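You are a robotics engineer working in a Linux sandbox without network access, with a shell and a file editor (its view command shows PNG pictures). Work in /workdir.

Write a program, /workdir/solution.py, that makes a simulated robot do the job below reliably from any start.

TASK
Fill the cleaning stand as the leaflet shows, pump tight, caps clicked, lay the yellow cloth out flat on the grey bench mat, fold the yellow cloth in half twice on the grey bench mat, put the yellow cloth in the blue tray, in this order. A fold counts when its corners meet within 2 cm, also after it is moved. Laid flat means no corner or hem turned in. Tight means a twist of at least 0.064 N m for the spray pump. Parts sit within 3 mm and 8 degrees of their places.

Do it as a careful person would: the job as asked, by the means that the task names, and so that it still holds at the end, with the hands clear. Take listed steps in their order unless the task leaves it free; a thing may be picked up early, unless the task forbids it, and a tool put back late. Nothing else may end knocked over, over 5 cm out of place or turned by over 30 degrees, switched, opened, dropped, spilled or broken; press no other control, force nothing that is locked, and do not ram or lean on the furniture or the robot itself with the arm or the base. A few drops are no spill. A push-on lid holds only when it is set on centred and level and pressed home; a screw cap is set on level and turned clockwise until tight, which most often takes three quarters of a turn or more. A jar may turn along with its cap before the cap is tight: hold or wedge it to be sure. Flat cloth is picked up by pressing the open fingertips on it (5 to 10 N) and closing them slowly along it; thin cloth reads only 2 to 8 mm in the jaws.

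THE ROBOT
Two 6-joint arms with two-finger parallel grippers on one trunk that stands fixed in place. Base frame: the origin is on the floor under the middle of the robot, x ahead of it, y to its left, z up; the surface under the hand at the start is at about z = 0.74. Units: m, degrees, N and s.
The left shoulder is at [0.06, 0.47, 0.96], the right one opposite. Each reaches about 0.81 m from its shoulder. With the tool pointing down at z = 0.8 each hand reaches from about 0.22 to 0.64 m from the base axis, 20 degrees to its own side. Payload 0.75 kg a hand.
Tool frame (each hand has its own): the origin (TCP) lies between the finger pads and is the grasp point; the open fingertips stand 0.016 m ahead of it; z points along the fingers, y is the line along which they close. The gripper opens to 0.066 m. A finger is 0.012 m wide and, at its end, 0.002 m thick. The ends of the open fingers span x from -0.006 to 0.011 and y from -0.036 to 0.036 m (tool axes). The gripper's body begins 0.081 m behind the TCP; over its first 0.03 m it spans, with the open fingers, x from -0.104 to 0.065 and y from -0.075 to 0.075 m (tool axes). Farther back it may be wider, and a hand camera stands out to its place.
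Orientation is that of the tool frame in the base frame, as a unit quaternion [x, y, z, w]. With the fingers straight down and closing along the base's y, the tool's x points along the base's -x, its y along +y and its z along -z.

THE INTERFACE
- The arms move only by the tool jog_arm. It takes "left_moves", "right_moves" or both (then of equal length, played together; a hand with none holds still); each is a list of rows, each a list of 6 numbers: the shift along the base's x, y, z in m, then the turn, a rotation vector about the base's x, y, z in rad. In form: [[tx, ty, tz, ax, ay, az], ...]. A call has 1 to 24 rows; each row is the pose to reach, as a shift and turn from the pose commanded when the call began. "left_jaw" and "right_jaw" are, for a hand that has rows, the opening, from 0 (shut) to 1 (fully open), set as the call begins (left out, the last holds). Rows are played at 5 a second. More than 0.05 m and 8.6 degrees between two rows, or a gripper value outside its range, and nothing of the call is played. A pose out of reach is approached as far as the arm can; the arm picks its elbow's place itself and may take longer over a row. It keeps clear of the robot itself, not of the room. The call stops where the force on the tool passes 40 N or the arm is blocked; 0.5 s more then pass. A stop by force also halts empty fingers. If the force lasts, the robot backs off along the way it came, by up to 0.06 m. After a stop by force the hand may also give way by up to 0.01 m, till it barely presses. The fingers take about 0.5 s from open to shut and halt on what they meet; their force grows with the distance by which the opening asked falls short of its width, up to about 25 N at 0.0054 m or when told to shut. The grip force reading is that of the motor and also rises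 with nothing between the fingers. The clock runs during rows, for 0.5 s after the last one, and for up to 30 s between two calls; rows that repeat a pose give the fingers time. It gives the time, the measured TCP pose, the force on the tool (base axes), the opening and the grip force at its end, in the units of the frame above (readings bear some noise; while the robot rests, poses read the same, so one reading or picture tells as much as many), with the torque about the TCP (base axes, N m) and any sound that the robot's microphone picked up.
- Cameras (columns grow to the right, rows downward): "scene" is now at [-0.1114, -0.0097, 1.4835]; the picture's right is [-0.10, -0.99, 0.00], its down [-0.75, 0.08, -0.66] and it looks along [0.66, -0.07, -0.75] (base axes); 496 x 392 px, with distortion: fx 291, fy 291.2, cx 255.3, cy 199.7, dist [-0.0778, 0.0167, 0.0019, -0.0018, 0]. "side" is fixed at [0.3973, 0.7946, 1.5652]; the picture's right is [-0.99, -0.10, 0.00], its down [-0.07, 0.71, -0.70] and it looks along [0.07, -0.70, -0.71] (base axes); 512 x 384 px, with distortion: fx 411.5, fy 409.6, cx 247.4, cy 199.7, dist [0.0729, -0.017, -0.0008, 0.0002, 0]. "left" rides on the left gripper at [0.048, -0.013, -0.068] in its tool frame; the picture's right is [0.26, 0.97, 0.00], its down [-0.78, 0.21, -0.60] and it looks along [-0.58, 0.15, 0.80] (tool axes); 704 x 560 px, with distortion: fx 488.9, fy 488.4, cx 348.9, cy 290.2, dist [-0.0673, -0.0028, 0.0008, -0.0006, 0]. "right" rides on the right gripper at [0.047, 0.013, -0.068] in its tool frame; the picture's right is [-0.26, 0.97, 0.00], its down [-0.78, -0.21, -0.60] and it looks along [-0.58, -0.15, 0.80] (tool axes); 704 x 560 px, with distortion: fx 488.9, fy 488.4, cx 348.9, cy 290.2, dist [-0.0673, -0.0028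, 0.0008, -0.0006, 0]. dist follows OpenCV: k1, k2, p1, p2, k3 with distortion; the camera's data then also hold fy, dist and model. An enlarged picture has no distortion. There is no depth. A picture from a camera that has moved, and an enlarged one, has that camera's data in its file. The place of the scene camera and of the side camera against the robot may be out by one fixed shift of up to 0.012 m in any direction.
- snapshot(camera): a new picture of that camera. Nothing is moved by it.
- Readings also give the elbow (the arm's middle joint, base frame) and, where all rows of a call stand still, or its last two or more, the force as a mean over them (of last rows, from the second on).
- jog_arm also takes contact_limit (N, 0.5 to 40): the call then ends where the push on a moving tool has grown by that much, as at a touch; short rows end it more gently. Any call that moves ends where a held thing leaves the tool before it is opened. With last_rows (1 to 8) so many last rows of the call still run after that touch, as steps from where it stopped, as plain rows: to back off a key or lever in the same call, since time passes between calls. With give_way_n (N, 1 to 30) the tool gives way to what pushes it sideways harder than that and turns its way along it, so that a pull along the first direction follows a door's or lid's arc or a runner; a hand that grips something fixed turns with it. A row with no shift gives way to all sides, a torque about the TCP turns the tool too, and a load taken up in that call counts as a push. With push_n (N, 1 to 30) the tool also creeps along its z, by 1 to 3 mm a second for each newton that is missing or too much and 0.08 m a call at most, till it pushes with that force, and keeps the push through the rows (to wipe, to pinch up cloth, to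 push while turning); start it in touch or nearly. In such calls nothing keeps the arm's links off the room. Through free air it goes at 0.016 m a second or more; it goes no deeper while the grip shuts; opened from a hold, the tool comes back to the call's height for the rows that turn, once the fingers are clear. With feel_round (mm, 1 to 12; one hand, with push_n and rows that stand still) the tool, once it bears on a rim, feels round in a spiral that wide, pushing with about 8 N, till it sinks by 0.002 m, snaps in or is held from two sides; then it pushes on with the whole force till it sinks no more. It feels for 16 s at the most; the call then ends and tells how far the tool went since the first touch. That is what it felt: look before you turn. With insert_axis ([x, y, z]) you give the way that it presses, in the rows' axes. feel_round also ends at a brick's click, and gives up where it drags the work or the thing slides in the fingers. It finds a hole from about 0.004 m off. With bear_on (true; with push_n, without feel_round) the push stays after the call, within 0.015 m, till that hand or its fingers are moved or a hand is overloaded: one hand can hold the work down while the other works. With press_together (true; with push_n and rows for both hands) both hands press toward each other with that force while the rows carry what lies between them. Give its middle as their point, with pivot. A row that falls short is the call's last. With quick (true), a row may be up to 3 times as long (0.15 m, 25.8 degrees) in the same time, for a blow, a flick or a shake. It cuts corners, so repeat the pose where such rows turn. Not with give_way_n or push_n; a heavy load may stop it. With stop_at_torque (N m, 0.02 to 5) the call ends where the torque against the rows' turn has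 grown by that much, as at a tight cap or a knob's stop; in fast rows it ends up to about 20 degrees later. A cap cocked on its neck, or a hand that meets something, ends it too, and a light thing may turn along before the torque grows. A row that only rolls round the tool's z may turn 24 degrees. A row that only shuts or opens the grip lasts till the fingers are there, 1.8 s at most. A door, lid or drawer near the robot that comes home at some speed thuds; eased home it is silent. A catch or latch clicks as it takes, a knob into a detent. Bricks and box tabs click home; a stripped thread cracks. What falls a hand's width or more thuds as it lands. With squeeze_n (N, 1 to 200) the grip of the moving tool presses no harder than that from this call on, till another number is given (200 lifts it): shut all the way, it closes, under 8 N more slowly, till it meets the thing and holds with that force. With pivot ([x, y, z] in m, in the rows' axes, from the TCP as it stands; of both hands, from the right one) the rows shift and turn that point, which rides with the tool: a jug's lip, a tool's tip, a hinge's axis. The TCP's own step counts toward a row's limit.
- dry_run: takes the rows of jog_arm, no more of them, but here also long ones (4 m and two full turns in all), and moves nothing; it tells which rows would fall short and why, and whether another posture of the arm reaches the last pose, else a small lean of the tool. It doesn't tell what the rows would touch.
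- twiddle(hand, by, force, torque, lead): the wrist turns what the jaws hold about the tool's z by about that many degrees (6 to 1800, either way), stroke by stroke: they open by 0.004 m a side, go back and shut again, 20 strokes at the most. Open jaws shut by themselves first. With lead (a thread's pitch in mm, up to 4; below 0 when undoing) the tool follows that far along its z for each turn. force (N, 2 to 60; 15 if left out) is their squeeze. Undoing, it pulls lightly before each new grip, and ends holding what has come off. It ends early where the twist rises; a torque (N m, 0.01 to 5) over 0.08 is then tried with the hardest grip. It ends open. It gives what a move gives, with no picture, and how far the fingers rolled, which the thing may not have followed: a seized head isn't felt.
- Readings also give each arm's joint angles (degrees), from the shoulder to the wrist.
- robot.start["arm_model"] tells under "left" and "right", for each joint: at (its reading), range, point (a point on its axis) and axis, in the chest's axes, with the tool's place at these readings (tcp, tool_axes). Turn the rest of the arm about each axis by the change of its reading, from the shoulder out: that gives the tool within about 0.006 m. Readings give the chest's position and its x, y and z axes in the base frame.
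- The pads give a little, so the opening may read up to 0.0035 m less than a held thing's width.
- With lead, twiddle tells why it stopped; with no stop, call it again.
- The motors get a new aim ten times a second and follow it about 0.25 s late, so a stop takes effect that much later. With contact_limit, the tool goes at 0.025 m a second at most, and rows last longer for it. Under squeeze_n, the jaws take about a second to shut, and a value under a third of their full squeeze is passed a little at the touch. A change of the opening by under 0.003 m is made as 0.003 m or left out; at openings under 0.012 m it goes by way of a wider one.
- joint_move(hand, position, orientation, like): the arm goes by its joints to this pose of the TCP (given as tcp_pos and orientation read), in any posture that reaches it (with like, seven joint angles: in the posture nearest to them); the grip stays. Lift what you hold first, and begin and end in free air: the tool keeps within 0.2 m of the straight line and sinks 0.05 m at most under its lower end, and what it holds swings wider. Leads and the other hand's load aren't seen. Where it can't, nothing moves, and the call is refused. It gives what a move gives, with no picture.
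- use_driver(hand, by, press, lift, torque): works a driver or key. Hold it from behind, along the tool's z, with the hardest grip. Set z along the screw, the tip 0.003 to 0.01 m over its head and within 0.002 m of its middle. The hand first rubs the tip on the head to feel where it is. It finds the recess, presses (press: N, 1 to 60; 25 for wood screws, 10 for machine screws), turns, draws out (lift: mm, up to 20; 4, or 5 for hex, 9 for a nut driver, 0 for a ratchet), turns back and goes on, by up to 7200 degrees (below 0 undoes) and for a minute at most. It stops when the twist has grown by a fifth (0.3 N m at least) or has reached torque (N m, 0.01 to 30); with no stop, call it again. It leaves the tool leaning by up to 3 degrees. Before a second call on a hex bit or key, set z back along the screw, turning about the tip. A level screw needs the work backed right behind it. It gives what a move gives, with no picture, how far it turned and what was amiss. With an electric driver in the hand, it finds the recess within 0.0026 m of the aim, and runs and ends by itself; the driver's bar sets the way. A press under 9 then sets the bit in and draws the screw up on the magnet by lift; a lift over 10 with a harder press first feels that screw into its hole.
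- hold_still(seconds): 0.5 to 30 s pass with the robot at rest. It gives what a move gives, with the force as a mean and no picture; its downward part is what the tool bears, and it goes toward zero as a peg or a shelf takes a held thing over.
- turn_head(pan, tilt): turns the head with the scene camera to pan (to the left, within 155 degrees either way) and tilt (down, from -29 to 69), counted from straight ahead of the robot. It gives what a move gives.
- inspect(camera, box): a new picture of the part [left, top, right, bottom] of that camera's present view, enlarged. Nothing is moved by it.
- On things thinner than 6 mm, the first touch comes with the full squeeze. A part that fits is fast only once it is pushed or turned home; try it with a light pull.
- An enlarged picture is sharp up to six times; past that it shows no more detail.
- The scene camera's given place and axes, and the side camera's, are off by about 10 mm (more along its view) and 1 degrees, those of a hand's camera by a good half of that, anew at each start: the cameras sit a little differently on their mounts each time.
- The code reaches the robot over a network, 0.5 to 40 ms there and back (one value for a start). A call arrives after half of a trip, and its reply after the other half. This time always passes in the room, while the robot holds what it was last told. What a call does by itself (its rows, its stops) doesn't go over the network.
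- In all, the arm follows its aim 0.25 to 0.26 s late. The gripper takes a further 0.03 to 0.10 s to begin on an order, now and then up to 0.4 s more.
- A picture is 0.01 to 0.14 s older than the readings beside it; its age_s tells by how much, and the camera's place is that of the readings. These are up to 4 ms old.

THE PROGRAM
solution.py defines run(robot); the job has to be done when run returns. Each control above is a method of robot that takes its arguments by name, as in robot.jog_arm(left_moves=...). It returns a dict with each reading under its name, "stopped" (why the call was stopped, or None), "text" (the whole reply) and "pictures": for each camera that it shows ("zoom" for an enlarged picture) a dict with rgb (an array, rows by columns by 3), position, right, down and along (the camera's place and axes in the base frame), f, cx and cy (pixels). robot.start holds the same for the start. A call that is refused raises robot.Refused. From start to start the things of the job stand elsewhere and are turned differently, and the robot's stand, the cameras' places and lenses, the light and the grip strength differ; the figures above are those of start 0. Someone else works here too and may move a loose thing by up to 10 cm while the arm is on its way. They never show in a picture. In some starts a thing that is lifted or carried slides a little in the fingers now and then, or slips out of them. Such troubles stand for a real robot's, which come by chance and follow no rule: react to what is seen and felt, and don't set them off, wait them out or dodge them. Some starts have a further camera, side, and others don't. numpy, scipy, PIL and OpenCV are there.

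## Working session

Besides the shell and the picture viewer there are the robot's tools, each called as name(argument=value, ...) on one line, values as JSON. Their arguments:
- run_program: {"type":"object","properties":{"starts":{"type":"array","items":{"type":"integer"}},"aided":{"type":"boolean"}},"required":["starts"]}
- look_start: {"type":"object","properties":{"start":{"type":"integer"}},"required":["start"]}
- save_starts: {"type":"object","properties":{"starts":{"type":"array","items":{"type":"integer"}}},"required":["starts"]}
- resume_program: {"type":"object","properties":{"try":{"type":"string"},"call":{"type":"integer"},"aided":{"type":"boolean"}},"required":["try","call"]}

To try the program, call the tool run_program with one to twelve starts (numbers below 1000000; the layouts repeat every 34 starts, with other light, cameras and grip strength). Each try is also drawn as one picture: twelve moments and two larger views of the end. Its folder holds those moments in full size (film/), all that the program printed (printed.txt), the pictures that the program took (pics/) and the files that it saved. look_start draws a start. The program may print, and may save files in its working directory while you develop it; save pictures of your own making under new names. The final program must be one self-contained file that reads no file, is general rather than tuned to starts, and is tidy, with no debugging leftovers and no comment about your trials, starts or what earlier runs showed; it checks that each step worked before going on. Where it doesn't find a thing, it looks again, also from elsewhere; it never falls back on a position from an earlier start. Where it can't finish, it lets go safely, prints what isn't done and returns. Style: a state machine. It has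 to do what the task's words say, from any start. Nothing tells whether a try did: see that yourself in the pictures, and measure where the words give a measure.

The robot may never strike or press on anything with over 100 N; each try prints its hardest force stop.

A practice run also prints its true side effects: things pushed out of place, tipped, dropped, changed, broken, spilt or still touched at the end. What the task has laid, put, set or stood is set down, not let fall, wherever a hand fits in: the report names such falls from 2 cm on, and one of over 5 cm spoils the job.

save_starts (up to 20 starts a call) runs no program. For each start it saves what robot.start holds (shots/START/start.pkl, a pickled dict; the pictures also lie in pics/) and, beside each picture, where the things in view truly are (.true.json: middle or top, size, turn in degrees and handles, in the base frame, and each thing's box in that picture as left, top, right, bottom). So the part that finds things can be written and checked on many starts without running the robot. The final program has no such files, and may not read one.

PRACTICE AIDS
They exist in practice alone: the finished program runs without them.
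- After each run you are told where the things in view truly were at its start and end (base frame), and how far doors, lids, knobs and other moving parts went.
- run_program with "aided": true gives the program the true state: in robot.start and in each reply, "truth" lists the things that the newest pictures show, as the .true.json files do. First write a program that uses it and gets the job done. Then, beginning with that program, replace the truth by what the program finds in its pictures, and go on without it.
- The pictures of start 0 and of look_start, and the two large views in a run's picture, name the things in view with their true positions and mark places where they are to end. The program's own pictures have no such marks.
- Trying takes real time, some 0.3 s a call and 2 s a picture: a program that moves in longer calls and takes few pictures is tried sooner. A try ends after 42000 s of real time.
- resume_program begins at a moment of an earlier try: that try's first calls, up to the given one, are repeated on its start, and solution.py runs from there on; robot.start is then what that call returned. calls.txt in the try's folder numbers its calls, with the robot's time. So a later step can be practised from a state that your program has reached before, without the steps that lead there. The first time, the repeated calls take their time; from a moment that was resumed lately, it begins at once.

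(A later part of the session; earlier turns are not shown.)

```bash
cd /workdir/dev; python3 - <<'E'
from ed import *
sub('p85','''        layers = pinches["left"].layers
        note("  FOLD", layers, ends)
''','''        layers, self.best_area, self.last_held = pinches["left"].layers, 0.0, []
        note("  FOLD", layers, ends)
''')
s=open('t_cplan.py').read()
s=s.replace("w=F.plan_lay(p,pl,0.135,0); out+=' lay %.2f '%((w[0]['left']*TIP).p[0]-pl[0])+tilt(w[0]['left'])","""w=F.plan_lay_toward(p,pl,0.135,0); out+=' lay %.2f '%((w[0]['left']*TIP).p[0]-pl[0])+tilt(w[0]['left'])
        for half in (0.135,0.06):
            w=F.plan_lay_away(p,pl,half,0); out+=' away %.2f '%((w[-1]['left']*TIP).p[0]-pl[0])+tilt(w[-1]['left'])
        for nm,A,B in (('far',C(q[3],-Y,-X),C(q[2],-X,Y)),('L',C(q[3],-Y,-X),C(q[0],X,-Y)),('L2',C(q[0],X,-Y),C(q[3],-Y,-X)),('R',C(q[1],X,Y),C(q[2],-X,Y)),('R2',C(q[2],-X,Y),C(q[1],X,Y))):
            try: F.plan_hang(pl,A,B); out+=' '+nm
            except Trouble: pass
        if 'short' in os.environ: print(out,'%.1fs'%(time.time()-t0),flush=True); continue""").replace("from t_plan import *","from t_plan import *\nimport os")
open('t_cplan.py','w').write(s)
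E
short=1 timeout 550 python3 t_cplan.py
```

```text
 0 0.49 -0.33 pl 0.326 +0.290 |h lay 0.34 50 away 0.27 20 away 0.27 37 far L R 2.4s
 1 0.45 -0.28 pl 0.278 +0.290 |h lay 0.34 35 away 0.27 7 away 0.27 36 far L R 2.6s
 2 0.45 -0.43 pl 0.268 +0.280 |nohang cloth is out lay 0.36 60 away 0.27 29 away 0.24 43 L2 2.0s
 3 0.45 -0.38 pl 0.278 +0.290 |h lay 0.33 48 away 0.27 17 away 0.27 41 far L2 2.1s
 4 0.45 -0.38 pl 0.278 +0.290 |h lay 0.35 52 away 0.27 17 away 0.27 41 far L2 2.1s
 5 0.45 -0.33 pl 0.268 +0.290 |nohang cloth is out lay 0.28 29 away 0.27 13 away 0.27 37 R 2.0s
 6 0.40 -0.33 pl 0.263 +0.290 |h lay 0.31 32 away 0.27 4 away 0.27 42 far L R 2.7s
 7 0.45 -0.43 pl 0.278 +0.290 |nohang cloth is out lay 0.34 56 away 0.27 32 away 0.24 43 L2 2.1s
 8 0.40 -0.43 pl 0.263 +0.290 |nohang cloth is out lay 0.30 49 away 0.24 26 away 0.27 46 L2 1.9s
 9 0.45 -0.38 pl 0.278 +0.290 |h lay 0.34 48 away 0.27 17 away 0.27 41 far L2 2.2s
10 0.45 -0.48 pl 0.268 +0.290 |nohang cloth is out lay 0.33 65 away 0.27 44 away 0.20 44 L2 2.4s
11 0.45 -0.48 pl 0.278 +0.290 |nohang cloth is out lay 0.36 78 away 0.24 34 away 0.17 40 L2 2.2s
12 0.45 -0.28 pl 0.278 +0.290 |h lay 0.33 36 away 0.27 7 away 0.27 36 far L R 2.4s
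13 0.45 -0.38 pl 0.278 +0.290 |h lay 0.34 48 away 0.27 17 away 0.27 41 far L2 2.1s
14 0.45 -0.38 pl 0.278 +0.290 |nohang cloth is out lay 0.34 48 away 0.27 17 away 0.27 41 far L2 1.9s
15 0.45 -0.38 pl 0.278 +0.290 |h lay 0.34 48 away 0.27 17 away 0.27 41 far L2 2.5s
16 0.49 -0.38 pl 0.326 +0.290 |h lay 0.34 59 away 0.27 34 away 0.24 41 2.3s
17 0.45 -0.38 pl 0.278 +0.290 |h lay 0.34 48 away 0.27 17 away 0.27 41 far L2 2.1s
18 0.40 -0.43 pl 0.263 +0.290 |nohang cloth is out lay 0.31 49 away 0.24 26 away 0.27 46 L2 2.1s
19 0.45 -0.38 pl 0.278 +0.290 |h lay 0.34 48 away 0.27 17 away 0.27 41 far L2 2.2s
20 0.45 -0.38 pl 0.278 +0.290 |nohang cloth is out lay 0.34 48 away 0.27 17 away 0.27 41 far L2 2.1s
21 0.45 -0.28 pl 0.278 +0.290 |h lay 0.36 39 away 0.27 7 away 0.27 36 far L R 2.5s
22 0.45 -0.48 pl 0.278 +0.290 |nohang cloth is out lay 0.34 69 away 0.24 34 away 0.17 40 L2 2.2s
23 0.45 -0.28 pl 0.278 +0.290 |h lay 0.34 35 away 0.27 7 away 0.27 36 far L R 2.9s
24 0.49 -0.33 pl 0.326 +0.290 |h lay 0.34 51 away 0.27 20 away 0.27 40 far L R 2.5s
25 0.45 -0.53 pl 0.278 +0.290 |h lay 0.30 76 away 0.20 38|noagain there is no room to lay the cloth out |f1 -91/11 -90/4 y-0.15 th-6 max 73 12 rel 35,9 |f2 -104/33 -75/28 g60 9,15 9,15 2,15|stow 3.1s
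26 0.45 -0.38 pl 0.278 +0.290 |h lay 0.34 48 away 0.27 17 away 0.27 41 far L2 2.5s
27 0.45 -0.33 pl 0.278 +0.290 |h lay 0.34 40 away 0.27 7 away 0.27 39 far L R 2.8s
28 0.45 -0.38 pl 0.268 +0.290 |h lay 0.31 41 away 0.27 17 away 0.27 37 far L L2 2.6s
29 0.44 -0.48 pl 0.278 +0.290 |nohang cloth is out lay 0.34 69 away 0.24 34 away 0.17 42 L2 2.5s
30 0.49 -0.38 pl 0.326 +0.290 |nohang cloth is out lay 0.34 59 away 0.27 34 away 0.24 41 2.2s
31 0.44 -0.38 pl 0.278 +0.290 |h lay 0.34 48 away 0.27 17 away 0.27 41 far L2 2.6s
32 0.49 -0.38 pl 0.326 +0.290 |h lay 0.34 59 away 0.27 34 away 0.24 41 2.4s
33 0.45 -0.28 pl 0.278 +0.290 |h lay 0.34 35 away 0.27 7 away 0.27 36 far L R 2.9s
```

```bash
cd /workdir/dev; cat t_judge.py | head -30; cat dv.py | head -50; cat e_common.py; cat > t_np.py <<'E'
"""t_np.py RUN_S:n ..: why a fold has no plan"""
from dv import *
import pickle,collections
np.set_printoptions(precision=3,suppress=True,linewidth=200)
exec(open('e_common.py').read())
sol.note=lambda *a:None
def setup(a):
    nm,n=a.split(':'); nm=nm.replace('_','_start'); n=int(n); R=Run(nm)
    from t_rs import Rep
    r=Rep(nm); c=Cell(r); b=Bench(c); restore(b,R.dir+'/state/%04d.pkl'%n); v=pickle.load(open(R.dir+'/cal.pkl','rb'))
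    return R,n,b,Folder(b)
if __name__=='__main__':
  for a in sys.argv[1:]:
    R,n,b,F=setup(a); O=Outline(R.view(n),1); k=folds_shown(O); O=Outline(R.view(n),2**k); q=O.quad(); print(a,k,q[:,:2].ravel(),'near',F.near_edge(),'tray',b.things['tray'].pose.p)
    why=collections.Counter(); old=Trouble.__init__
    def init(s,m): why[m,sys._getframe(2).f_code.co_name,sys._getframe(3).f_code.co_name]+=1; Exception.__init__(s,m)
    Trouble.__init__=init
    try: p=(F.plan_first_fold if k==0 else F.plan_second_fold)(q); print('ok',p[2][:,:2].ravel())
    except Trouble: print(why)
    Trouble.__init__=old
E
python3 t_np.py 024_59:584 024_78:504 024_62:592 024_90:607
```

```text
"""folds_shown on the judged pictures: t_judge.py RUN.."""
import sys,glob,re
from dv import *
np.set_printoptions(precision=0,suppress=True,linewidth=200); sol.note=lambda *a:None
out=[]
for run in sys.argv[1:]:
  for d in sorted(glob.glob(f'/workdir/runs/{run}_start*')):
    try: R=Run(d.split('/')[-1])
    except Exception: continue
    for m in re.finditer(r'\[(\d+) \d+s\] +TRUE judge open ([\d.]+) top ([\d.]+)',open(d+'/notes.txt').read()):
        n,op=int(m[1]),float(m[2])
        if op<0.9: continue
        o=Outline(masked(R,n),1); q=o.quad(); C=np.array(R.T[n]['yellow cloth']['own_corners']); D=length(C-np.roll(C,1,0))
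        out.append((op,'%s:%d open %.2f top %s -> %s area %.3f'%(d.split('/')[-1].replace('start',''),n,op,m[3],folds_shown(o),o.area/.09),sides_of(q)*1e3,np.sort(D)*1e3,C[:,2]*1e3-740,[round(float(c.quality),1) for c in o.corners]))
for o in sorted(out,key=lambda o:o[0]): print(*o[1:])
"""offline helpers: views from a run's log"""
import build,pickle,cv2,numpy as np
from harness import read_log
from mont import mont
sol=build.load(); globals().update({k:v for k,v in sol.__dict__.items() if not k.startswith('__')})
class Run:
    def __init__(s,name,cal=None):
        s.dir='/workdir/runs/'+name; s.L=read_log(s.dir); s.cal=Calibration(); v=pickle.load(open(cal or s.dir+'/cal.pkl','rb')); s.cal.values=v[:30]; s.cal.rise=v[30:].sum()
        s.q=[]; q={}; s.T=[]; T={}; s.w=[]; w={}
        for n,e in s.L:
            for h in HANDS:
                if h+'_tcp_pos' in e: q[h]=read_joints(h,e); w[h]=e[h+'_grip_width']
            for t in e.get('truth',[]): T[t['name']]=t
            s.q.append(dict(q)); s.T.append(dict(T)); s.w.append(dict(w))
    def tool(s,n,h): return s.cal.tool_pose(h,s.q[n][h])
    def view(s,n):
        e=s.L[n][1]; cam=e['args']['camera']; p=dict(list(e['pics'].values())[0]); p['rgb']=np.ascontiguousarray(cv2.imread(s.dir+'/img/%04d.png'%n)[...,::-1])
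        bs=given_pose(p) if cam=='scene' else s.q[n][cam]; return View(p,cam,bs,s.cal.camera_pose(cam,bs))
    def shots(s): return [n for n,(name,e) in enumerate(s.L) if name in('snapshot','inspect')]
def draw(im,v,pts,col=(0,0,255),closed=False,k=1):
    cv2.polylines(im,[np.rint(((v.project(np.asarray(pts))+0.5)*k-0.5)*16).astype(np.int32)],closed,col,1,cv2.LINE_AA,4)
def bgr(v,k=1,g=1):
    im=np.ascontiguousarray((255*(v.rgb[...,::-1]/255)**g).astype(np.uint8)); return im if k==1 else cv2.resize(im,None,fx=k,fy=k,interpolation=cv2.INTER_CUBIC)
def masked(R,n):
    v=R.view(n); P=[]
    for h in HANDS:
        p=arm_pieces(h,R.q[n][h]+R.cal.offsets(h),R.w[n][h]); P+=p[:6] if h==v.camera else p
    hide_pieces(v,[p-UP*R.cal.rise for p in P]); return v
def dots(im,v,th,col=(0,0,255),k=1,others=()):
    for p in (v.project(th.edges(v,others)[0])+0.5)*k-0.5: cv2.circle(im,tuple(np.rint(p*16).astype(int)),10,col,-1,cv2.LINE_AA,4)

def shape_of(n): return PARTS[n].shape if n in PARTS else FIXTURES[n][0] if n in FIXTURES else POST if n=='post' else LEAFLET
def restored(f):
    b=Bench(None); d=pickle.load(open(f,'rb')); b.things={n:Thing(shape_of(n),Pose(*v)) for n,v in d['things'].items()}; b.mounted=d['mounted']; b.mat=d['mat']; b.heap=d['heap']; return b
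import os
S=int(os.getcwd().split('start')[-1])
def rep(c,h,tag='',goal=None):
    a=c.arms[h]; m=(goal or a.pose).offset_to(a.pose)
    note(tag,'p',a.pose.p*1e3,'err',m[:3]*1e3,m[3:]/DEG,'lag',(a.aim-a.q)/DEG,'F',TAP.last.get(h+'_contact_force'),'T',TAP.last.get(h+'_wrist_torque'),'w',a.width)
def begin(robot):
    c=Cell(robot); b=Bench(c)
    for h in HANDS: c.anchor(h,PARKED[h])
    b.survey(); v=c.calibration.values
    note('cal',v[:6]/DEG,v[6:9]/MM,v[12:18]/DEG,v[18:21]/MM,v[24:27]/MM,v[27:]/DEG)
    pickle.dump(v,open('cal.pkl','wb')); save(b)
    for n,t in b.things.items():
        if n in robot.truth and n in PARTS: note('found',n,(t.point(t.shape.height/2)-robot.truth[n]['centre'])*1e3)
    note('missing',set(PARTS)-set(b.things))
    return c,b
def save(b):
    os.makedirs('state',exist_ok=True)
    pickle.dump(dict(things={n:(t.pose.p,t.pose.R) for n,t in b.things.items()},mounted=b.mounted,mat=b.mat,heap=b.heap,cal=b.cell.calibration.values),open('state/%04d.pkl'%TAP.n,'wb'))
def shape_of(n): return PARTS[n].shape if n in PARTS else FIXTURES[n][0] if n in FIXTURES else POST if n=='post' else LEAFLET
def restore(b,f):
    d=pickle.load(open(f,'rb')); b.things={n:Thing(shape_of(n),Pose(*v)) for n,v in d['things'].items()}; b.mounted=d['mounted']; b.mat=d['mat']; b.heap=d['heap']
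    if b.cell: b.cell.calibration.values[:]=d['cal']
def tru(n):
    t=TAP.truth.get(n); return t and (t['centre'],t['tilt'],t['yaw'],t['foot_top_z'])Traceback (most recent call last):
  File "/workdir/dev/t_np.py", line 5, in <module>
    exec(open('e_common.py').read())
    ~~~~^^^^^^^^^^^^^^^^^^^^^^^^^^^^
  File "<string>", line 2, in <module>
ValueError: invalid literal for int() with base 10: '/workdir/dev'
```

```bash
cd /workdir/dev; python3 - <<'E'
s=open('t_np.py').read().replace("exec(open('e_common.py').read())\n","").replace("""    from t_rs import Rep
    r=Rep(nm); c=Cell(r); b=Bench(c); restore(b,R.dir+'/state/%04d.pkl'%n); v=pickle.load(open(R.dir+'/cal.pkl','rb'))
""","""    b=restored(R.dir+'/state/%04d.pkl'%n); b.cell=type('C',(),dict(calibration=R.cal))
""")
open('t_np.py','w').write(s)
E
python3 t_np.py 024_59:584 024_78:504 024_62:592 024_90:607;  python3 t_acts.py 024 59:584 78:470,504 62:566,592 90:582,607 50:347,374 64:731
```

```text
Traceback (most recent call last):
  File "/workdir/dev/t_np.py", line 11, in <module>
    for a in sys.argv[1:]:
             ^^^
NameError: name 'sys' is not defined. Did you forget to import 'sys'?
```

View /tmp/m.png

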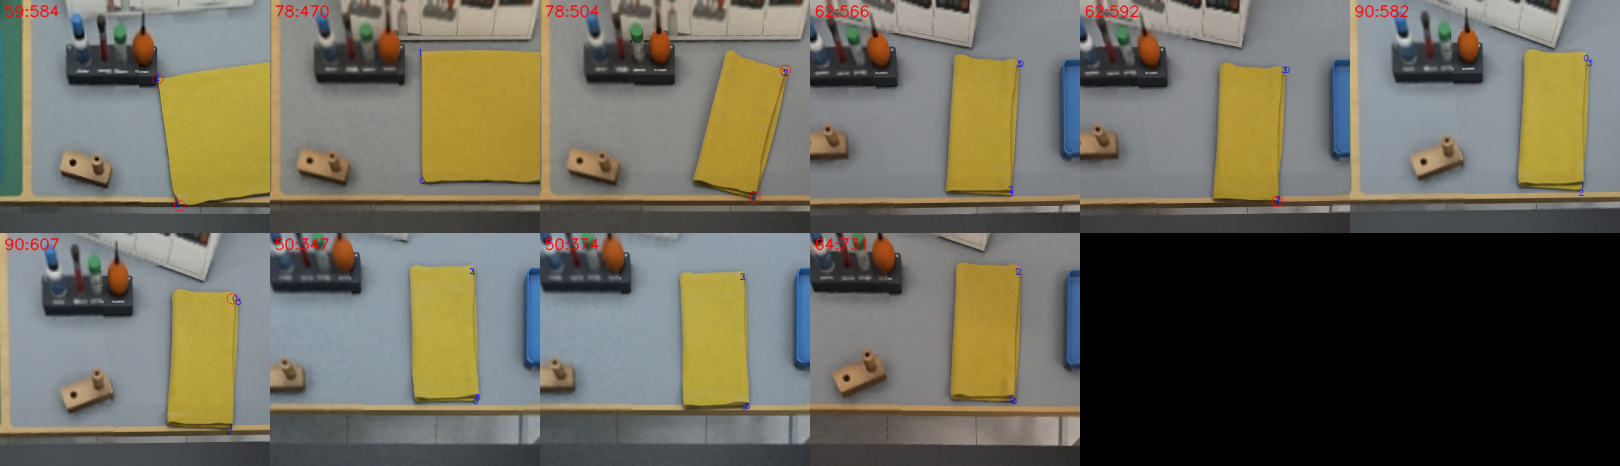

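```bash
cd /workdir/dev; sed -i 's/^import pickle,collections/import pickle,collections,sys/' t_np.py; python3 t_np.py 024_59:584 024_78:504 024_62:592 024_90:607; cat ../parts/p10_kin.py ../parts/p20_body.py; grep -n "def room" -A32 ../parts/p65_bench.py
```

```text
024_59:584 0 [ 0.234 -0.106  0.269 -0.393  0.563 -0.352  0.52  -0.061] near 0.2640000000000001 tray [ 0.438 -0.532  0.741]
# ---------------------------------------------------------------- the arms' build

SHOULDER = {"left": np.array([0.06, 0.47, 0.96]), "right": np.array([0.06, -0.47, 0.96])}
UPPER_ARM, FOREARM, WRIST_TO_TCP = 0.30585, 0.3, 0.2
ELBOW_CRANK = 11.23 * DEG
JAW_SPAN = 0.066
CAMERA_MOUNT = {
    "left": Pose([0.0476, -0.0126, -0.0685], turn(np.array([-31.15, -23.96, 72.43]) * DEG)),
    "right": Pose([0.0476, 0.0126, -0.0683], turn(np.array([-25.63, -33.39, 100.81]) * DEG)),
}


def chain(hand, q):
    """The elbow, the wrist, the tool's pose and the joints' axes at the joint angles q."""
    waist = rot_z(q[0])
    upper = waist @ rot_y(q[1])
    fore = upper @ rot_y(q[2])
    rolled = fore @ rot_z(q[3])
    tool = rolled @ rot_y(q[4]) @ rot_z(q[5])
    elbow = SHOULDER[hand] + upper[:, 2] * UPPER_ARM
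    wrist = elbow + fore[:, 2] * FOREARM
    axes = np.array([UP, waist[:, 1], waist[:, 1], fore[:, 2], rolled[:, 1], tool[:, 2]])
    return elbow, wrist, Pose(wrist + tool[:, 2] * WRIST_TO_TCP, tool), axes


def forward(hand, q):
    return chain(hand, q)[2]


def jacobian(hand, q):
    elbow, wrist, tool, axes = chain(hand, q)
    pivots = np.array([SHOULDER[hand], SHOULDER[hand], elbow, wrist, wrist, wrist])
    return np.r_[np.cross(axes, tool.p - pivots).T, axes.T]


def inverse(hand, pose):
    """Joint angles for a tool pose, elbow up; the arm is straight where it falls short."""
    to_wrist = pose.p - pose.R[:, 2] * WRIST_TO_TCP - SHOULDER[hand]
    cosine = (to_wrist @ to_wrist - UPPER_ARM ** 2 - FOREARM ** 2) / (2 * UPPER_ARM * FOREARM)
    elbow = np.arccos(min(1.0, max(-1.0, cosine)))
    waist = bearing(to_wrist)
    shoulder = (np.arctan2(np.hypot(*to_wrist[:2]), to_wrist[2])
                - np.arctan2(FOREARM * np.sin(elbow), UPPER_ARM + FOREARM * np.cos(elbow)))
    m = (rot_z(waist) @ rot_y(shoulder + elbow)).T @ pose.R
    return np.array([waist, shoulder, elbow, np.arctan2(m[1, 2], m[0, 2]),
                     np.arccos(min(1.0, max(-1.0, m[2, 2]))), np.arctan2(m[2, 1], -m[2, 0])])


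def readings_of(hand, q):
    """The joint angles as the robot counts them."""
    side = -1 if hand == "left" else 1
    return np.array([side * q[0], q[1] - ELBOW_CRANK, 0, q[2] + ELBOW_CRANK, side * q[3], q[4], side * q[5]]) / DEG


def read_joints(hand, reply):
    """The motors' angles, from the joint readings and the tool pose reading together."""
    a = np.array(reply[hand + "_joint angles"]) * DEG
    side = -1 if hand == "left" else 1
    q = np.array([side * a[0], a[1] + ELBOW_CRANK, a[3] - ELBOW_CRANK, side * a[4], a[5], side * a[6]])
    read = Pose(reply[hand + "_tcp_pos"], Rotation.from_quat(reply[hand + "_orientation"]).as_matrix())
    weights = np.repeat([1 / (0.25 * MM), 1 / (0.06 * DEG)], 3)
    rows = np.r_[jacobian(hand, q) * weights[:, None], np.eye(6) / (0.03 * DEG)]
    misses = np.r_[forward(hand, q).offset_to(read) * weights, np.zeros(6)]
    return q + np.linalg.lstsq(rows, misses, rcond=None)[0]


# ---------------------------------------------------------------- the gripper's bulk

# Sections through a finger: z, least and greatest x, thickness, and how far out it stands when the gripper is shut.
FINGER_SECTIONS = np.array([[16.3, -2, 9, 2, 0], [-10, -11.5, 13, 14.5, 0], [-45, -24, 21, 26, 36], [-77, -22, 18, 22, 36]]) * MM
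GRIPPER_BOXES = np.array([[[-28, 28], [-75, 75], [-108, -77]], [[-108, -28], [-22, 22], [-135, -98]],
                          [[28, 66], [-27, 27], [-92, -67]], [[-38, 38], [-38, 38], [-228, -108]]]) * MM
PLATFORM_EDGE = np.array([0.178, 0.862])  # x and z of the upper front edge of the robot's body
FINGERTIP = np.array([0.0035, 0.0, 0.016])


def finger_pieces(width):
    """Both fingers as lists of eight corners, in the tool's axes."""
    return [np.array([[x, side * y, z] for z, *xs, thick, shut in FINGER_SECTIONS[k:k + 2] for x in xs
                      for y in (width / 2, max(width / 2 + thick, shut))]) for k in range(3) for side in (-1, 1)]


def body_pieces():
    return [np.array(list(itertools.product(*box))) for box in GRIPPER_BOXES]


def skin(corners, spacing):
    """Points all over the surface of a piece with eight corners."""
    cube = corners.reshape(2, 2, 2, 3)
    shares = [np.linspace(0, 1, int(length(np.diff(cube, axis=k)).max() / spacing) + 2) for k in range(3)]
    grid = np.stack(np.meshgrid(*shares, indexing="ij"), -1).reshape(-1, 3)
    grid = grid[((grid == 0) | (grid == 1)).any(1)]
    weights = np.stack([1 - grid, grid], -1)
    return np.einsum("ni,nj,nk,ijkc->nc", weights[:, 0], weights[:, 1], weights[:, 2], cube)


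BODY_SKIN = np.concatenate([skin(piece, 0.02) for piece in body_pieces()])
FINGER_SKIN = np.concatenate([skin(piece, 0.007 + 0.002 * k) for k, piece in enumerate(finger_pieces(JAW_SPAN))])


def finger_skin(width):
    return FINGER_SKIN + np.outer(np.sign(FINGER_SKIN[:, 1]), [0, (width - JAW_SPAN) / 2, 0])


def link_piece(start, end, radius):
    first, second = across(unit(end - start))
    return np.array([p + radius * (a * first + b * second) for p in (start, end) for a in (-1, 1) for b in (-1, 1)])


FOREARM_SKIN = skin(link_piece(np.zeros(3), UP * FOREARM, 0.034), 0.05)


def arm_pieces(hand, q, width):
    """The fingers, the gripper's body, the forearm and the upper arm, in base axes."""
    elbow, wrist, tool, _ = chain(hand, q)
    return ([tool.world(piece) for piece in finger_pieces(width) + body_pieces()]
            + [link_piece(elbow, wrist, 0.036), link_piece(SHOULDER[hand], elbow, 0.05)])


def arm_skin(hand, pose, width):
    """Points on the fingers, then on the gripper's body and the forearm, with the tool at this pose."""
    elbow, wrist, _, _ = chain(hand, inverse(hand, pose))
    return np.r_[pose.world(np.r_[finger_skin(width), BODY_SKIN]), Pose(wrist, frame_along(elbow - wrist)).world(FOREARM_SKIN)]


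def hide_pieces(view, pieces):
    """Mark the pixels that these convex pieces cover."""
    cover = np.zeros(view.hidden.shape, np.uint8)
    for piece in pieces:
        local = view.pose.local(skin(piece, 0.03))
        local = local[unit(local)[:, 2] > 0.25]
        if len(local) > 2:
            cv2.fillConvexPoly(cover, cv2.convexHull(np.rint(view.project(view.pose.world(local))).astype(np.int32)), 1)
    view.hidden = cv2.dilate(cover, np.ones((5, 5), np.uint8)) > 0


def within_reach(hand, pose, bend=16 * DEG):
    """Whether the joints can take the tool there, with some room to their limits."""
    q = inverse(hand, pose)
    return (q[1] < 79 * DEG and bend < q[2] < 136 * DEG and abs(q[3]) < 150 * DEG
            and 10 * DEG < q[4] < 120 * DEG and abs(q[5]) < 166 * DEG)


def fingertip_drop(R, width):
    """How far the fingertips reach below the TCP."""
    return -(np.concatenate(finger_pieces(width)[:2]) @ R[2]).min()


193:    def room(self, points, ignore=()):
194-        """How far each of the points keeps from the things and the robot's body."""
195-        heap = cell_values(self.heap, points) * ("cloth" not in ignore)
196-        room = np.where(heap > 0, np.maximum(points[:, 2] - TABLE - heap, 0.004), 1.0)
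197-        room = np.minimum(room, length(np.maximum(points[:, ::2] - PLATFORM_EDGE, 0)))
198-        for name, thing in self.things.items():
199-            if name not in ignore:
200-                room = np.minimum(room, thing.distance(points))
201-        return room
202-
203-    def arm_room(self, hand, pose, width, ignore=()):
204-        """How far the arm keeps from everything; the fingers may come nearer than the rest, and reach the table."""
205-        points = arm_skin(hand, pose, width)
206-        fingers, rest = points[:len(FINGER_SKIN)], points[len(FINGER_SKIN):]
207-        if "leaflet" in self.things:
208-            rest = rest[(rest[:, 2] < TABLE + 0.18) | (self.things["leaflet"].distance(rest) < 0.05)]
209-        room = min(self.room(fingers, ignore).min(), 3 * (fingers[:, 2].min() - TABLE) + 0.008)
210-        return min(room, self.room(rest, ignore).min() - 0.006, rest[:, 2].min() - TABLE - 0.01) if len(rest) else room
211-
212-Traceback (most recent call last):
  File "/workdir/dev/t_np.py", line 16, in <module>
    try: p=(F.plan_first_fold if k==0 else F.plan_second_fold)(q); print('ok',p[2][:,:2].ravel())
           ~~~~~~~~~~~~~~~~~~~~~~~~~~~~~~~~~~~~~~~~~~~~~~~~~~~^^^
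  File "/workdir/out/sol_src.py", line 2796, in plan_first_fold
    raise Trouble("there is no room to fold the cloth")
          ~~~~~~~^^^^^^^^^^^^^^^^^^^^^^^^^^^^^^^^^^^^^^
  File "/workdir/dev/t_np.py", line 14, in init
    def init(s,m): why[m,sys._getframe(2).f_code.co_name,sys._getframe(3).f_code.co_name]+=1; Exception.__init__(s,m)
                                                         ~~~~~~~~~~~~~^^^
ValueError: call stack is not deep enough
```

```bash
cd /workdir/dev; python3 - <<'E'
s=open('t_np.py').read().replace("why[m,sys._getframe(2).f_code.co_name,sys._getframe(3).f_code.co_name]+=1","why[m[:30],'>'.join(f.name for f in __import__('traceback').extract_stack()[1:-1])]+=1")
open('t_np.py','w').write(s)
E
python3 t_np.py 024_59:584 024_78:504 024_62:592 024_90:607 2>&1 | cut -c1-400; cat t_p2.py; python3 t_p2.py 024 | cut -c1-250
```

```text
024_59:584 0 [ 0.234 -0.106  0.269 -0.393  0.563 -0.352  0.52  -0.061] near 0.2640000000000001 tray [ 0.438 -0.532  0.741]
Counter({('the cloth is out of reach', 'plan_first_fold>near_pinches>plan_pinches'): 13, ('the cloth is out of reach', 'plan_first_fold>plan_second_fold>near_pinches>plan_pinches'): 2, ('the left hand cannot hold the ', 'plan_first_fold>plan_second_fold><genexpr>>posed>held_at'): 1, ('there is no room to fold the c', 'plan_first_fold'): 1})
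024_78:504 1 [ 0.287 -0.05   0.25  -0.19   0.537 -0.257  0.577 -0.13 ] near 0.2680000000000001 tray [ 0.442 -0.483  0.74 ]
Counter({('the cloth is out of reach', 'plan_second_fold>near_pinches>plan_pinches'): 1})
024_62:592 1 [ 0.249 -0.003  0.242 -0.148  0.539 -0.157  0.545 -0.022] near 0.2640000000000001 tray [ 0.446 -0.376  0.738]
Counter({('the cloth is out of reach', 'plan_second_fold>near_pinches>plan_pinches'): 1})
024_90:607 1 [ 0.267 -0.083  0.255 -0.222  0.555 -0.231  0.559 -0.096] near 0.27200000000000013 tray [ 0.454 -0.479  0.739]
Counter({('the cloth is out of reach', 'plan_second_fold>near_pinches>plan_pinches'): 1})
"""t_p2.py RUN..: the right hand's pinch for the second fold"""
from t_ev import *
import re
for run in sys.argv[1:]:
  for d in sorted(glob.glob(f'/workdir/runs/{run}_start*')):
    E=events(d); R=None
    for k,e in enumerate(E):
        if e['tag']!='corners' or e['folds']!=2: continue
        tk=[x for x in E[k:] if x['tag']=='taken']
        if not tk: continue
        tk=tk[0]; R=R or Run(d.split('/')[-1]); c0=e['C']; seen=e['data']
        o=np.argsort(length((c0-seen[1])[:,:2])); O,I=sorted(o[:2],key=lambda i:c0[i,2])
        al=unit(seen[1]-seen[0]); way=np.cross(UP,al); F=np.array([way,al,UP])*1e3; f=lambda v:F@v
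        ns=[n for n in range(e['n'],tk['n']+1)]; W=np.array([R.w[n]['right'] for n in ns]); n0=[n for n in ns if R.w[n]['right']>0.048][-1]
        t=R.tool(n0,'right'); tips=[t.world(FINGERTIP+LEFT*s*R.w[n0]['right']/2) for s in(-1,1)]; tips.sort(key=lambda p:p@way)
        tp=tk['tips']['right'][0]
        print(d[14:],tk['n'],'w %.1f'%(tk['w']['right']*1e3),'I-O',f(c0[I]-c0[O]),'seen-O',f(seen[1]-c0[O])[:2],'outer',f(tips[0]-at_height(seen[1],TABLE)),'inner',f(tips[1]-at_height(seen[1],TABLE)),'tilt %.0f'%(angle_between(t.R[:,2],-UP)/DEG),'Fz %.0f'%R.L[n0][1]['right_contact_force'][2],'O,I-tip',f(tk['C'][O]-tp),f(tk['C'][I]-tp),'widths',W[ns.index(n0):]*1e3,'x %.0f'%(seen[1][0]*1e3))
024_start46 343 w 6.7 I-O [ 8. -2.  8.] seen-O [-0.  0.] outer [ -3. -25.   4.] inner [ 48. -24.  17.] tilt 33 Fz 7 O,I-tip [-4. 20. -4.] [-6. 19. 25.] widths [52. 34. 16.  7.  7.] x 274
024_start46 567 w 7.0 I-O [ 9. -6.  6.] seen-O [-1.  2.] outer [ -4. -24.   4.] inner [ 47. -24.  17.] tilt 33 Fz 9 O,I-tip [-3. 19. -3.] [-6. 15. 23.] widths [52. 35. 15.  7.  7.] x 271
024_start50 359 w 3.9 I-O [9. 5. 6.] seen-O [2. 5.] outer [ -2. -26.   3.] inner [ 49. -25.  15.] tilt 33 Fz 4 O,I-tip [-5. 17. -2.] [-8. 19. 21.] widths [52. 34. 15.  4.  4.] x 317
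024_start50 387 w 6.0 I-O [1. 8. 5.] seen-O [2. 8.] outer [ -4. -23.   3.] inner [ 47. -21.  15.] tilt 33 Fz 10 O,I-tip [-8. 11. 15.] [-10.  16.  27.] widths [53. 35. 15.  6.  6.] x 305
024_start50 663 w 7.2 I-O [13.  2.  8.] seen-O [1. 1.] outer [ -2. -27.   4.] inner [ 49. -25.  17.] tilt 33 Fz 5 O,I-tip [-7. 21. -6.] [-7. 22. 22.] widths [52. 34. 15.  7.  7.] x 320
024_start62 577 w 4.2 I-O [ 8. -3.  7.] seen-O [-3. -1.] outer [ -3. -16.   3.] inner [ 46. -29.  15.] tilt 33 Fz 7 O,I-tip [ 6. 17.  4.] [3. 9. 7.] widths [52. 34. 16.  4.  4.] x 255
024_start64 510 w 6.5 I-O [12. -6.  4.] seen-O [-0.  3.] outer [ -4. -26.   3.] inner [ 48. -25.  16.] tilt 33 Fz 11 O,I-tip [-5. 19.  8.] [-3. 17. 18.] widths [53. 34. 16.  7.  6.] x 329
024_start64 742 w 5.4 I-O [ 6. -5.  7.] seen-O [0. 2.] outer [ -4. -23.   3.] inner [ 47. -23.  15.] tilt 33 Fz 9 O,I-tip [-6.  9. 15.] [-5. 17. 24.] widths [52. 34. 15.  5.  5.] x 316
024_start71 401 w 7.2 I-O [ 9. -3.  7.] seen-O [-4. -0.] outer [ -2. -18.   3.] inner [ 47. -31.  16.] tilt 33 Fz 10 O,I-tip [ 3. 17. -1.] [ 1. 17. 27.] widths [53. 33. 16.  7.  7.] x 263
024_start71 586 w 7.6 I-O [ 8. -6.  6.] seen-O [-4. -1.] outer [ -3. -17.   4.] inner [ 44. -29.  16.] tilt 33 Fz 10 O,I-tip [ 3. 16. -1.] [ 0. 16. 27.] widths [50. 34. 15.  8.  8.] x 262
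024_start90 368 w 7.4 I-O [11. -8.  6.] seen-O [ 5. -1.] outer [ -2. -24.   3.] inner [ 48. -24.  16.] tilt 29 Fz 4 O,I-tip [-15.  20.  -7.] [-12.  19.  23.] widths [52. 32. 16.  8.  7.] x 270
024_start90 593 w 3.9 I-O [16.  2.  8.] seen-O [ 4. -1.] outer [ -4. -17.   3.] inner [ 46. -31.  16.] tilt 33 Fz 12 O,I-tip [-2. 17.  1.] [-3. 23. 14.] widths [53. 34. 16.  8.  4.] x 264
```

```bash
cd /workdir/dev; sed -n 30,70p t_ev.py; python3 t_ev.py 024 | cut -c1-250; python3 t_stow.py 024 021 020 | cut -c1-260
```

```text
    bias=seen-c0[H]; bias[:,2]=0; ends=r['folded']['ends']; al=unit(ends[1]-ends[0]); way=np.cross(al,UP); F=np.array([al,way])*1e3
    f=lambda v:(v@F.T).ravel(); T=np.array([r['folded']['tips'][h][0] for h in HANDS]); fl=np.array([r['folded']['flap'][h] for h in HANDS])*1e3
    rel=(cj[H]-T+bias)@F.T; rel[:,0]+=fl[:,1]; rel[:,1]-=fl[:,0]
    st=''.join('HS'[int(r['taken']['C'][i][2]-r['taken']['tips'][h][0][2]>0.012)] for h,i in zip(HANDS,H))
    print(r['dir'][9:],r['judge']['n'],st,'F1 top-ly',f(cj[H]-cj[Ly]),'d',length((cj[H]-cj[Ly])[:,:2])*1e3,'sighterr',f(ends-r['ends'][-1]['C'][Ly]-bias),'lymv',f(r['ends'][-1]['C'][Ly]-r['ends'][0]['C'][Ly]),f(cf[Ly]-r['ends'][-1]['C'][Ly]),f(cj[Ly]-cf[Ly]),'c-tip',rel.ravel(),'flap',fl[:,0],'z',cj[H,2]*1e3-740)
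  for r in FF:
    if r['layers']!=2: continue
    c0,cf,cj=r['corners']['C'],r['folded']['C'],r['judge']['C']; seen=r['corners']['data'][1]
    o=np.argsort(length((c0-seen)[:,:2])); O,I=sorted(o[:2],key=lambda i:c0[i,2]); B,T=sorted(o[2:],key=lambda i:c0[i,2])
    ends=r['folded']['ends']; al=unit(ends[1]-ends[0]); way=np.cross(UP,al); F=np.array([way,al])*1e3; f=lambda v:F@v
    bias=f(seen)-np.array([min(f(c0[O])[0],f(c0[I])[0]),max(f(c0[O])[1],f(c0[I])[1])]); cl=r['ends'][-1]['C']
    serr=f(ends[1])-bias-np.maximum(f(cl[B]),f(cl[T])); tip=r['folded']['tips']['right'][0]; fl=np.array(r['folded']['flap']['right'])*1e3
    print(r['dir'][9:],r['judge']['n'],'F2 I-O0',f(c0[I]-c0[O]),'T-B0',f(c0[T]-c0[B]),'w',np.array(list(r['taken']['w'].values()))*1e3,'bias',bias,'sighterr',serr,'Bmv',f(cl[B]-r['ends'][0]['C'][B]),f(cf[B]-cl[B]),f(cj[B]-cf[B]),'after-B: T',f(cj[T]-cj[B]),'I',f(cj[I]-cj[B]),'O',f(cj[O]-cj[B]),'I,O-tip-flap',f(cj[I]-tip)+bias-[fl[0],-fl[1]],f(cj[O]-tip)+bias-[fl[0],-fl[1]],'max %.0f'%spread(cj))
46 332 HH F1 top-ly [ 8. -2. -0.  5.] d [8. 5.] sighterr [ 4.  0.  0. -3.] lymv [ 0. -1.  0.  0.] [ 0.  0. -0.  2.] [0. 0. 0. 0.] c-tip [-4.  0. -7. 10.] flap [35. 35.] z [11.  8.]
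46 556 SS F1 top-ly [  9.  -6.   2. -12.] d [11. 12.] sighterr [ 2.  0. -2. -4.] lymv [0. 0. 0. 1.] [0. 0. 0. 1.] [0. 0. 0. 0.] c-tip [-0. -6. -4. -7.] flap [35. 36.] z [15. 13.]
50 347 HH F1 top-ly [ 9.  5.  3. -3.] d [10.  4.] sighterr [-0. -0.  4.  4.] lymv [0. 0. 0. 0.] [0. 0. 0. 0.] [0. 0. 0. 0.] c-tip [ 3.  6. -7. -7.] flap [35. 36.] z [ 9. 11.]
50 652 HS F1 top-ly [13.  3.  9. -6.] d [13. 11.] sighterr [-1.  2. 10.  5.] lymv [-0. -3.  0.  2.] [-0. -1.  1. -0.] [0. 0. 0. 1.] c-tip [  5.   1.  -5. -10.] flap [36. 35.] z [11. 17.]
62 566 HH F1 top-ly [ 8. -3.  1. -5.] d [9. 5.] sighterr [ 2. -1. -0. -7.] lymv [ 0.  0. -0. -1.] [ 0.  0. -2.  5.] [ 0.  0. -0. -1.] c-tip [-3. -2. -7.  6.] flap [36. 35.] z [10. 13.]
64 498 HH F1 top-ly [ 12.  -6.   5. -10.] d [13. 11.] sighterr [1. 2. 2. 2.] lymv [-0. -6.  1.  5.] [ 1. -0.  0.  5.] [0. 0. 0. 1.] c-tip [ 5. -4. -4. -5.] flap [35. 36.] z [11. 12.]
64 731 HH F1 top-ly [ 6. -5.  2. -4.] d [8. 4.] sighterr [-1.  0.  3. -0.] lymv [-0. -4.  0.  3.] [-0. -1.  0.  1.] [-1.  0.  0.  0.] c-tip [-1. -6. -8. -3.] flap [36. 36.] z [14. 12.]
71 390 HH F1 top-ly [ 9. -3.  5. -7.] d [9. 9.] sighterr [ 1. -1.  1. -1.] lymv [0. 0. 0. 0.] [0. 0. 0. 0.] [0. 0. 0. 0.] c-tip [ 0. -1. -3. -5.] flap [34. 36.] z [10.  8.]
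71 575 HH F1 top-ly [ 8. -6.  3. -6.] d [10.  7.] sighterr [1. 0. 0. 0.] lymv [0. 0. 0. 0.] [0. 0. 0. 0.] [0. 1. 0. 0.] c-tip [-3. -4. -4. -6.] flap [35. 35.] z [ 9. 10.]
78 504 HS F1 top-ly [ 8. -2.  0. -6.] d [8. 6.] sighterr [ 3.  2.  1. -3.] lymv [0. 0. 0. 0.] [1. 2. 0. 0.] [0. 0. 0. 0.] c-tip [-1. -0. -7. -4.] flap [35. 35.] z [13. 17.]
90 356 HS F1 top-ly [ 11.  -8.  -1. -11.] d [14. 11.] sighterr [ 5. -2.  1. -4.] lymv [ 0. -1. -0.  2.] [ 0. -3.  1.  3.] [0. 0. 0. 0.] c-tip [-3. -5. -7. -3.] flap [35. 36.] z [ 9. 19.]
90 582 HH F1 top-ly [16.  2. 11. -8.] d [16. 14.] sighterr [3. 2. 9. 0.] lymv [-0. -3.  0.  3.] [-0. -3.  1.  3.] [0. 1. 1. 3.] c-tip [ 3.  1. -2. -2.] flap [34. 36.] z [12.  9.]
46 363 F2 I-O0 [ 8. -2.] T-B0 [-0.  5.] w [11.  7.] bias [-0.  0.] sighterr [ 0. -3.] Bmv [-2. -0.] [0. 0.] [0. 0.] after-B: T [3. 5.] I [ 3. -1.] O [-16.   2.] I,O-tip-flap [-2. -4.] [-21.  -1.] max 19
46 587 F2 I-O0 [ 9. -6.] T-B0 [  2. -12.] w [8. 7.] bias [-1.  2.] sighterr [ 2. -7.] Bmv [-5.  3.] [0. 0.] [0. 0.] after-B: T [  4. -14.] I [  1. -11.] O [-8. -7.] I,O-tip-flap [-7. -4.] [-16.  -0.] max 15
50 407 F2 I-O0 [1. 8.] T-B0 [ 3. -3.] w [8. 6.] bias [ 2. -0.] sighterr [2. 2.] Bmv [-14.   3.] [0. 0.] [0. 0.] after-B: T [ 3. -3.] I [-0. -1.] O [-13.  -5.] I,O-tip-flap [-6. -2.] [-19.  -6.] max 16
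50 683 F2 I-O0 [13.  2.] T-B0 [ 9. -7.] w [9. 7.] bias [ 1. -1.] sighterr [ 4. -5.] Bmv [-3.  4.] [0. 0.] [0. 0.] after-B: T [ 8. -5.] I [-1. -7.] O [-8. -9.] I,O-tip-flap [-14.  -3.] [-20.  -5.] max 16
64 530 F2 I-O0 [12. -6.] T-B0 [  5. -10.] w [10.  6.] bias [-0.  3.] sighterr [ 4. -3.] Bmv [-1.  2.] [0. 0.] [-1.  0.] after-B: T [  3. -10.] I [ -1. -12.] O [-17.  -3.] I,O-tip-flap [ -8. -10.] [-24.  -1.] max 21
71 421 F2 I-O0 [ 9. -3.] T-B0 [ 5. -7.] w [6. 7.] bias [-4. -0.] sighterr [ 1. -3.] Bmv [-2.  1.] [0. 0.] [0. 0.] after-B: T [ 5. -6.] I [ 3. -8.] O [-15.  -9.] I,O-tip-flap [-4. -6.] [-22.  -7.] max 20
71 606 F2 I-O0 [ 8. -6.] T-B0 [ 3. -6.] w [6. 8.] bias [-4. -1.] sighterr [ 1. -2.] Bmv [0. 1.] [0. 0.] [0. 0.] after-B: T [ 2. -7.] I [  1. -10.] O [-17.  -6.] I,O-tip-flap [-2. -9.] [-20.  -5.] max 19
90 388 F2 I-O0 [11. -8.] T-B0 [ -1. -11.] w [8. 7.] bias [ 5. -1.] sighterr [ 3. -6.] Bmv [-5.  4.] [0. 0.] [0. 0.] after-B: T [  3. -13.] I [ 1. -9.] O [-13.  -6.] I,O-tip-flap [-5. -3.] [-19.   1.] max 17
024_start46 621 before TIO [  3. -14.  -0. -11.  -9.  -6.] 15 after [  1. -14.  -1. -11. -10.  -1.] 17 change [-2.  0. -1.  0. -1.  5.] z [ 7. 12. 21. 30.] size [141. 160.] [148. 164.] w 8.9 z taken [ 1.  3. 15. 38.]
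024_start50 714 before TIO [ 7. -5. -2. -7. -8. -9.] 16 after [  9.  -4.  -0. -11.  -8. -11.] 19 change [ 2.  2.  2. -4.  0. -3.] z [11. 20. 26. 37.] size [143. 158.] [147. 163.] w 8.7 z taken [ 8. 21. 21. 23.]
024_start71 641 before TIO [  2.  -7.   1. -10. -17.  -6.] 19 after [ 12.  -3.   6.  -4. -10.   3.] 22 change [10.  4.  5.  6.  7.  9.] z [ 7. 12. 26. 33.] size [147. 153.] [151. 159.] w 8.7 z taken [ 5.  8. 29. 26.]
021_start39 630 before TIO [ -1.  -5. -93.  32. -97.  37.] 105 after [  -2.   -9. -241.   -8. -280.   17.] 280 change [  -1.   -4. -148.  -39. -183.  -20.] z [ 9. 16.  3.  3.] size [178. 180.] [141. 285.] w 4.7 z taken [ -3.   4. -16.  -9.]
021_start66 636 before TIO [   4.   -5.  -84.  -13. -112.  -10.] 115 after [   1.   -1. -289.   18. -282.   17.] 290 change [  -3.    5. -204.   31. -170.   27.] z [11. 17.  8.  3.] size [152. 188.] [150. 285.] w 4.4 z taken [  5.  22. -15. -15.]
```

```bash
cd /workdir/dev; python3 - <<'E'
from ed import *
sub('p85','2: (0.048, 0.024, 0.005)}','2: (0.054, 0.024, 0.005)}')
sub('p85','FLAP_LOSS = {1: 0.0, 2: 0.002}','FLAP_LOSS = {1: 0.004, 2: 0.01}')
sub('p85','10 * DEG, 0.006\n','10 * DEG, 0.0052\n')
sub('p85','''# layer that far ahead, so that both ends of the strip share the difference.
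LEAD = 0.007''','''# layer that far ahead, so that both ends of the strip share the difference; the second one aims that far to the right.
LEAD = {1: 0.0105, 2: 0.004}''')
sub('p85','LEAD * (layers == 1)','LEAD[layers]')
cut('p85','        places, near = [], self.near_edge()','    def half_lay(','''        places, near, tray = [], self.near_edge(), self.bench.things["tray"]
        for x, y, skew in itertools.product({near, max(near, 0.28), max(near, 0.295)}, np.arange(-0.15, 0.05, 0.01),
                                            np.arange(-24, 1, 6) * DEG):
            ahead, left = heading(skew) * CLOTH_SIDE, heading(skew + np.pi / 2) * CLOTH_SIDE / 2
            corner = np.array([x + left[0] / 2, y, TABLE]) - left / 2
            covered = patch(corner - 0.25 * left, ahead, 1.3 * left)
            if tray.distance(covered + UP * 0.01).min() > 0.003:
                cost = self.crowding(covered) + 4 * abs(y + 0.06) + 0.8 * abs(skew) - 20 * x
                places.append((cost, corner + np.array([left, 0 * left, ahead, ahead + left])))
        return [quad for _, quad in sorted(places, key=lambda place: place[0])]

''')
sub('p85','self.strip_places()[:16]','self.strip_places()[:40]')
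sub('p85','self.plan_second_fold(strip)','self.plan_second_fold(strip - AHEAD * 0.01)')
E
sed -i "s/out+=' |f1 '+/out+=' |f1 x%.3f '%e[0][0]+/" t_cplan.py; timeout 560 python3 t_cplan.py | sed 's/ pl .*|f1/ |f1/'
```

```text
 0 0.49 -0.33 |f1 x0.316 -90/4 -90/4 y-0.06 th0 max 50 44 rel 17,19 |f2 -96/28 -83/32 g55 9,9 9,9 9,9|stow 6.2s
 1 0.45 -0.28 |f1 x0.295 -90/4 -90/4 y-0.03 th0 max 42 44 rel 12,20 |f2 -96/28 -68/32 g56 9,16 9,16 9,16|stow 6.9s
 2 0.45 -0.43 |f1 x0.295 -90/4 -90/4 y-0.09 th0 max 57 32 rel 23,12 |f2 -96/28 -83/32 g55 9,9 9,9 9,9|stow 5.0s
 3 0.45 -0.38 |f1 x0.295 -90/4 -90/4 y-0.06 th0 max 49 36 rel 17,16 |f2 -96/28 -83/32 g55 9,9 9,9 9,9|stow 5.7s
 4 0.45 -0.38 |f1 x0.295 -90/4 -90/4 y-0.06 th0 max 49 36 rel 17,16 |f2 -96/28 -83/32 g55 9,9 9,9 9,9|stow 5.6s
 5 0.45 -0.33 |f1 x0.295 -90/4 -90/4 y-0.09 th0 max 57 32 rel 23,12 |f2 -96/28 -83/32 g55 9,9 9,9 9,9|stow 4.9s
 6 0.40 -0.33 |f1 x0.280 -90/4 -90/4 y-0.06 th0 max 49 31 rel 14,10 |f2 -96/28 -83/32 g55 9,9 9,9 9,9|stow 5.4s
 7 0.45 -0.43 |f1 x0.295 -90/4 -90/4 y-0.07 th0 max 53 36 rel 17,14 |f2 -96/28 -83/32 g55 9,9 9,9 9,9|stow 5.0s
 8 0.40 -0.43 pl 0.263 +0.290 |nohang cloth is out lay 0.30 49 away 0.24 26 away 0.27 46 L2 !the right hand cannot hold the cloth where it has to 4.0s
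 9 0.45 -0.38 |f1 x0.295 -90/4 -90/4 y-0.06 th0 max 49 36 rel 17,16 |f2 -96/28 -83/32 g55 9,9 9,9 9,9|stow 5.5s
10 0.45 -0.48 |f1 x0.280 -90/4 -90/4 y-0.12 th0 max 64 24 rel 27,14 |f2 -96/28 -83/32 g55 9,9 9,9 9,9|stow 4.6s
11 0.45 -0.48 |f1 x0.295 -90/4 -90/4 y-0.12 th0 max 65 28 rel 30,8 |f2 -97/32 -84/28 g60 9,9 9,9 9,9|stow 4.6s
12 0.45 -0.28 |f1 x0.295 -90/4 -90/4 y-0.03 th0 max 42 44 rel 12,20 |f2 -96/28 -68/32 g56 9,16 9,16 9,16|stow 6.7s
13 0.45 -0.38 |f1 x0.295 -90/4 -90/4 y-0.06 th0 max 49 36 rel 17,16 |f2 -96/28 -83/32 g55 9,9 9,9 9,9|stow 5.7s
14 0.45 -0.38 |f1 x0.295 -90/4 -90/4 y-0.06 th0 max 49 36 rel 17,16 |f2 -96/28 -83/32 g55 9,9 9,9 9,9|stow 5.3s
15 0.45 -0.38 |f1 x0.295 -90/4 -90/4 y-0.06 th0 max 49 36 rel 17,16 |f2 -96/28 -83/32 g55 9,9 9,9 9,9|stow 5.5s
16 0.49 -0.38 |f1 x0.316 -90/4 -90/4 y-0.06 th0 max 50 44 rel 17,19 |f2 -96/28 -83/32 g55 9,9 9,9 9,9|stow 5.5s
17 0.45 -0.38 |f1 x0.295 -90/4 -90/4 y-0.06 th0 max 49 36 rel 17,16 |f2 -96/28 -83/32 g55 9,9 9,9 9,9|stow 5.4s
18 0.40 -0.43 |f1 x0.295 -90/4 -90/4 y-0.12 th-18 max 64 22 rel 29,9 |f2 67/24 -86/32 g59 9,16 1,16 -15,16|stow 4.7s
19 0.45 -0.38 |f1 x0.295 -90/4 -90/4 y-0.06 th0 max 49 36 rel 17,16 |f2 -96/28 -83/32 g55 9,9 9,9 9,9|stow 5.7s
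20 0.45 -0.38 |f1 x0.295 -90/4 -90/4 y-0.06 th0 max 49 36 rel 17,16 |f2 -96/28 -83/32 g55 9,9 9,9 9,9|stow 5.3s
21 0.45 -0.28 |f1 x0.295 -90/4 -90/4 y-0.03 th0 max 42 44 rel 12,20 |f2 -96/28 -68/32 g56 9,16 9,16 9,16|stow 6.4s
22 0.45 -0.48 |f1 x0.295 -90/4 -90/4 y-0.12 th0 max 65 28 rel 30,14 |f2 -97/32 -84/28 g60 9,9 9,9 9,9|stow 4.1s
23 0.45 -0.28 |f1 x0.295 -90/4 -90/4 y-0.03 th0 max 42 44 rel 12,20 |f2 -96/28 -68/32 g56 9,16 9,16 9,16|stow 6.1s
24 0.49 -0.33 |f1 x0.316 -90/4 -90/4 y-0.06 th0 max 50 44 rel 17,19 |f2 -96/28 -83/32 g55 9,9 9,9 9,9|stow 5.8s
25 0.45 -0.53 |f1 x0.280 -91/11 -90/4 y-0.15 th-6 max 79 17 rel 39,6 |f2 -103/32 -90/28 g60 9,9 9,9 0,9|stow 3.9s
26 0.45 -0.38 |f1 x0.295 -90/4 -90/4 y-0.06 th0 max 49 36 rel 17,16 |f2 -96/28 -83/32 g55 9,9 9,9 9,9|stow 5.4s
27 0.45 -0.33 |f1 x0.295 -90/4 -90/4 y-0.06 th0 max 49 36 rel 17,16 |f2 -96/28 -83/32 g55 9,9 9,9 9,9|stow 5.8s
28 0.45 -0.38 |f1 x0.268 -90/4 -90/4 y-0.06 th0 max 44 32 rel 14,10 |f2 -96/28 -83/32 g55 9,9 9,9 9,9|stow 4.1s
29 0.44 -0.48 |f1 x0.295 -90/4 -90/4 y-0.12 th0 max 65 28 rel 30,14 |f2 -97/32 -84/28 g60 9,9 9,9 9,9|stow 4.4s
30 0.49 -0.38 |f1 x0.316 -90/4 -90/4 y-0.06 th0 max 50 44 rel 17,19 |f2 -96/28 -83/32 g55 9,9 9,9 9,9|stow 5.4s
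31 0.44 -0.38 |f1 x0.295 -90/4 -90/4 y-0.06 th0 max 49 36 rel 17,16 |f2 -96/28 -83/32 g55 9,9 9,9 9,9|stow 5.4s
32 0.49 -0.38 |f1 x0.316 -90/4 -90/4 y-0.06 th0 max 50 44 rel 17,19 |f2 -96/28 -83/32 g55 9,9 9,9 9,9|stow 5.8s
33 0.45 -0.28 |f1 x0.295 -90/4 -90/4 y-0.03 th0 max 42 44 rel 12,20 |f2 -96/28 -68/32 g56 9,16 9,16 9,16|stow 6.0s
```

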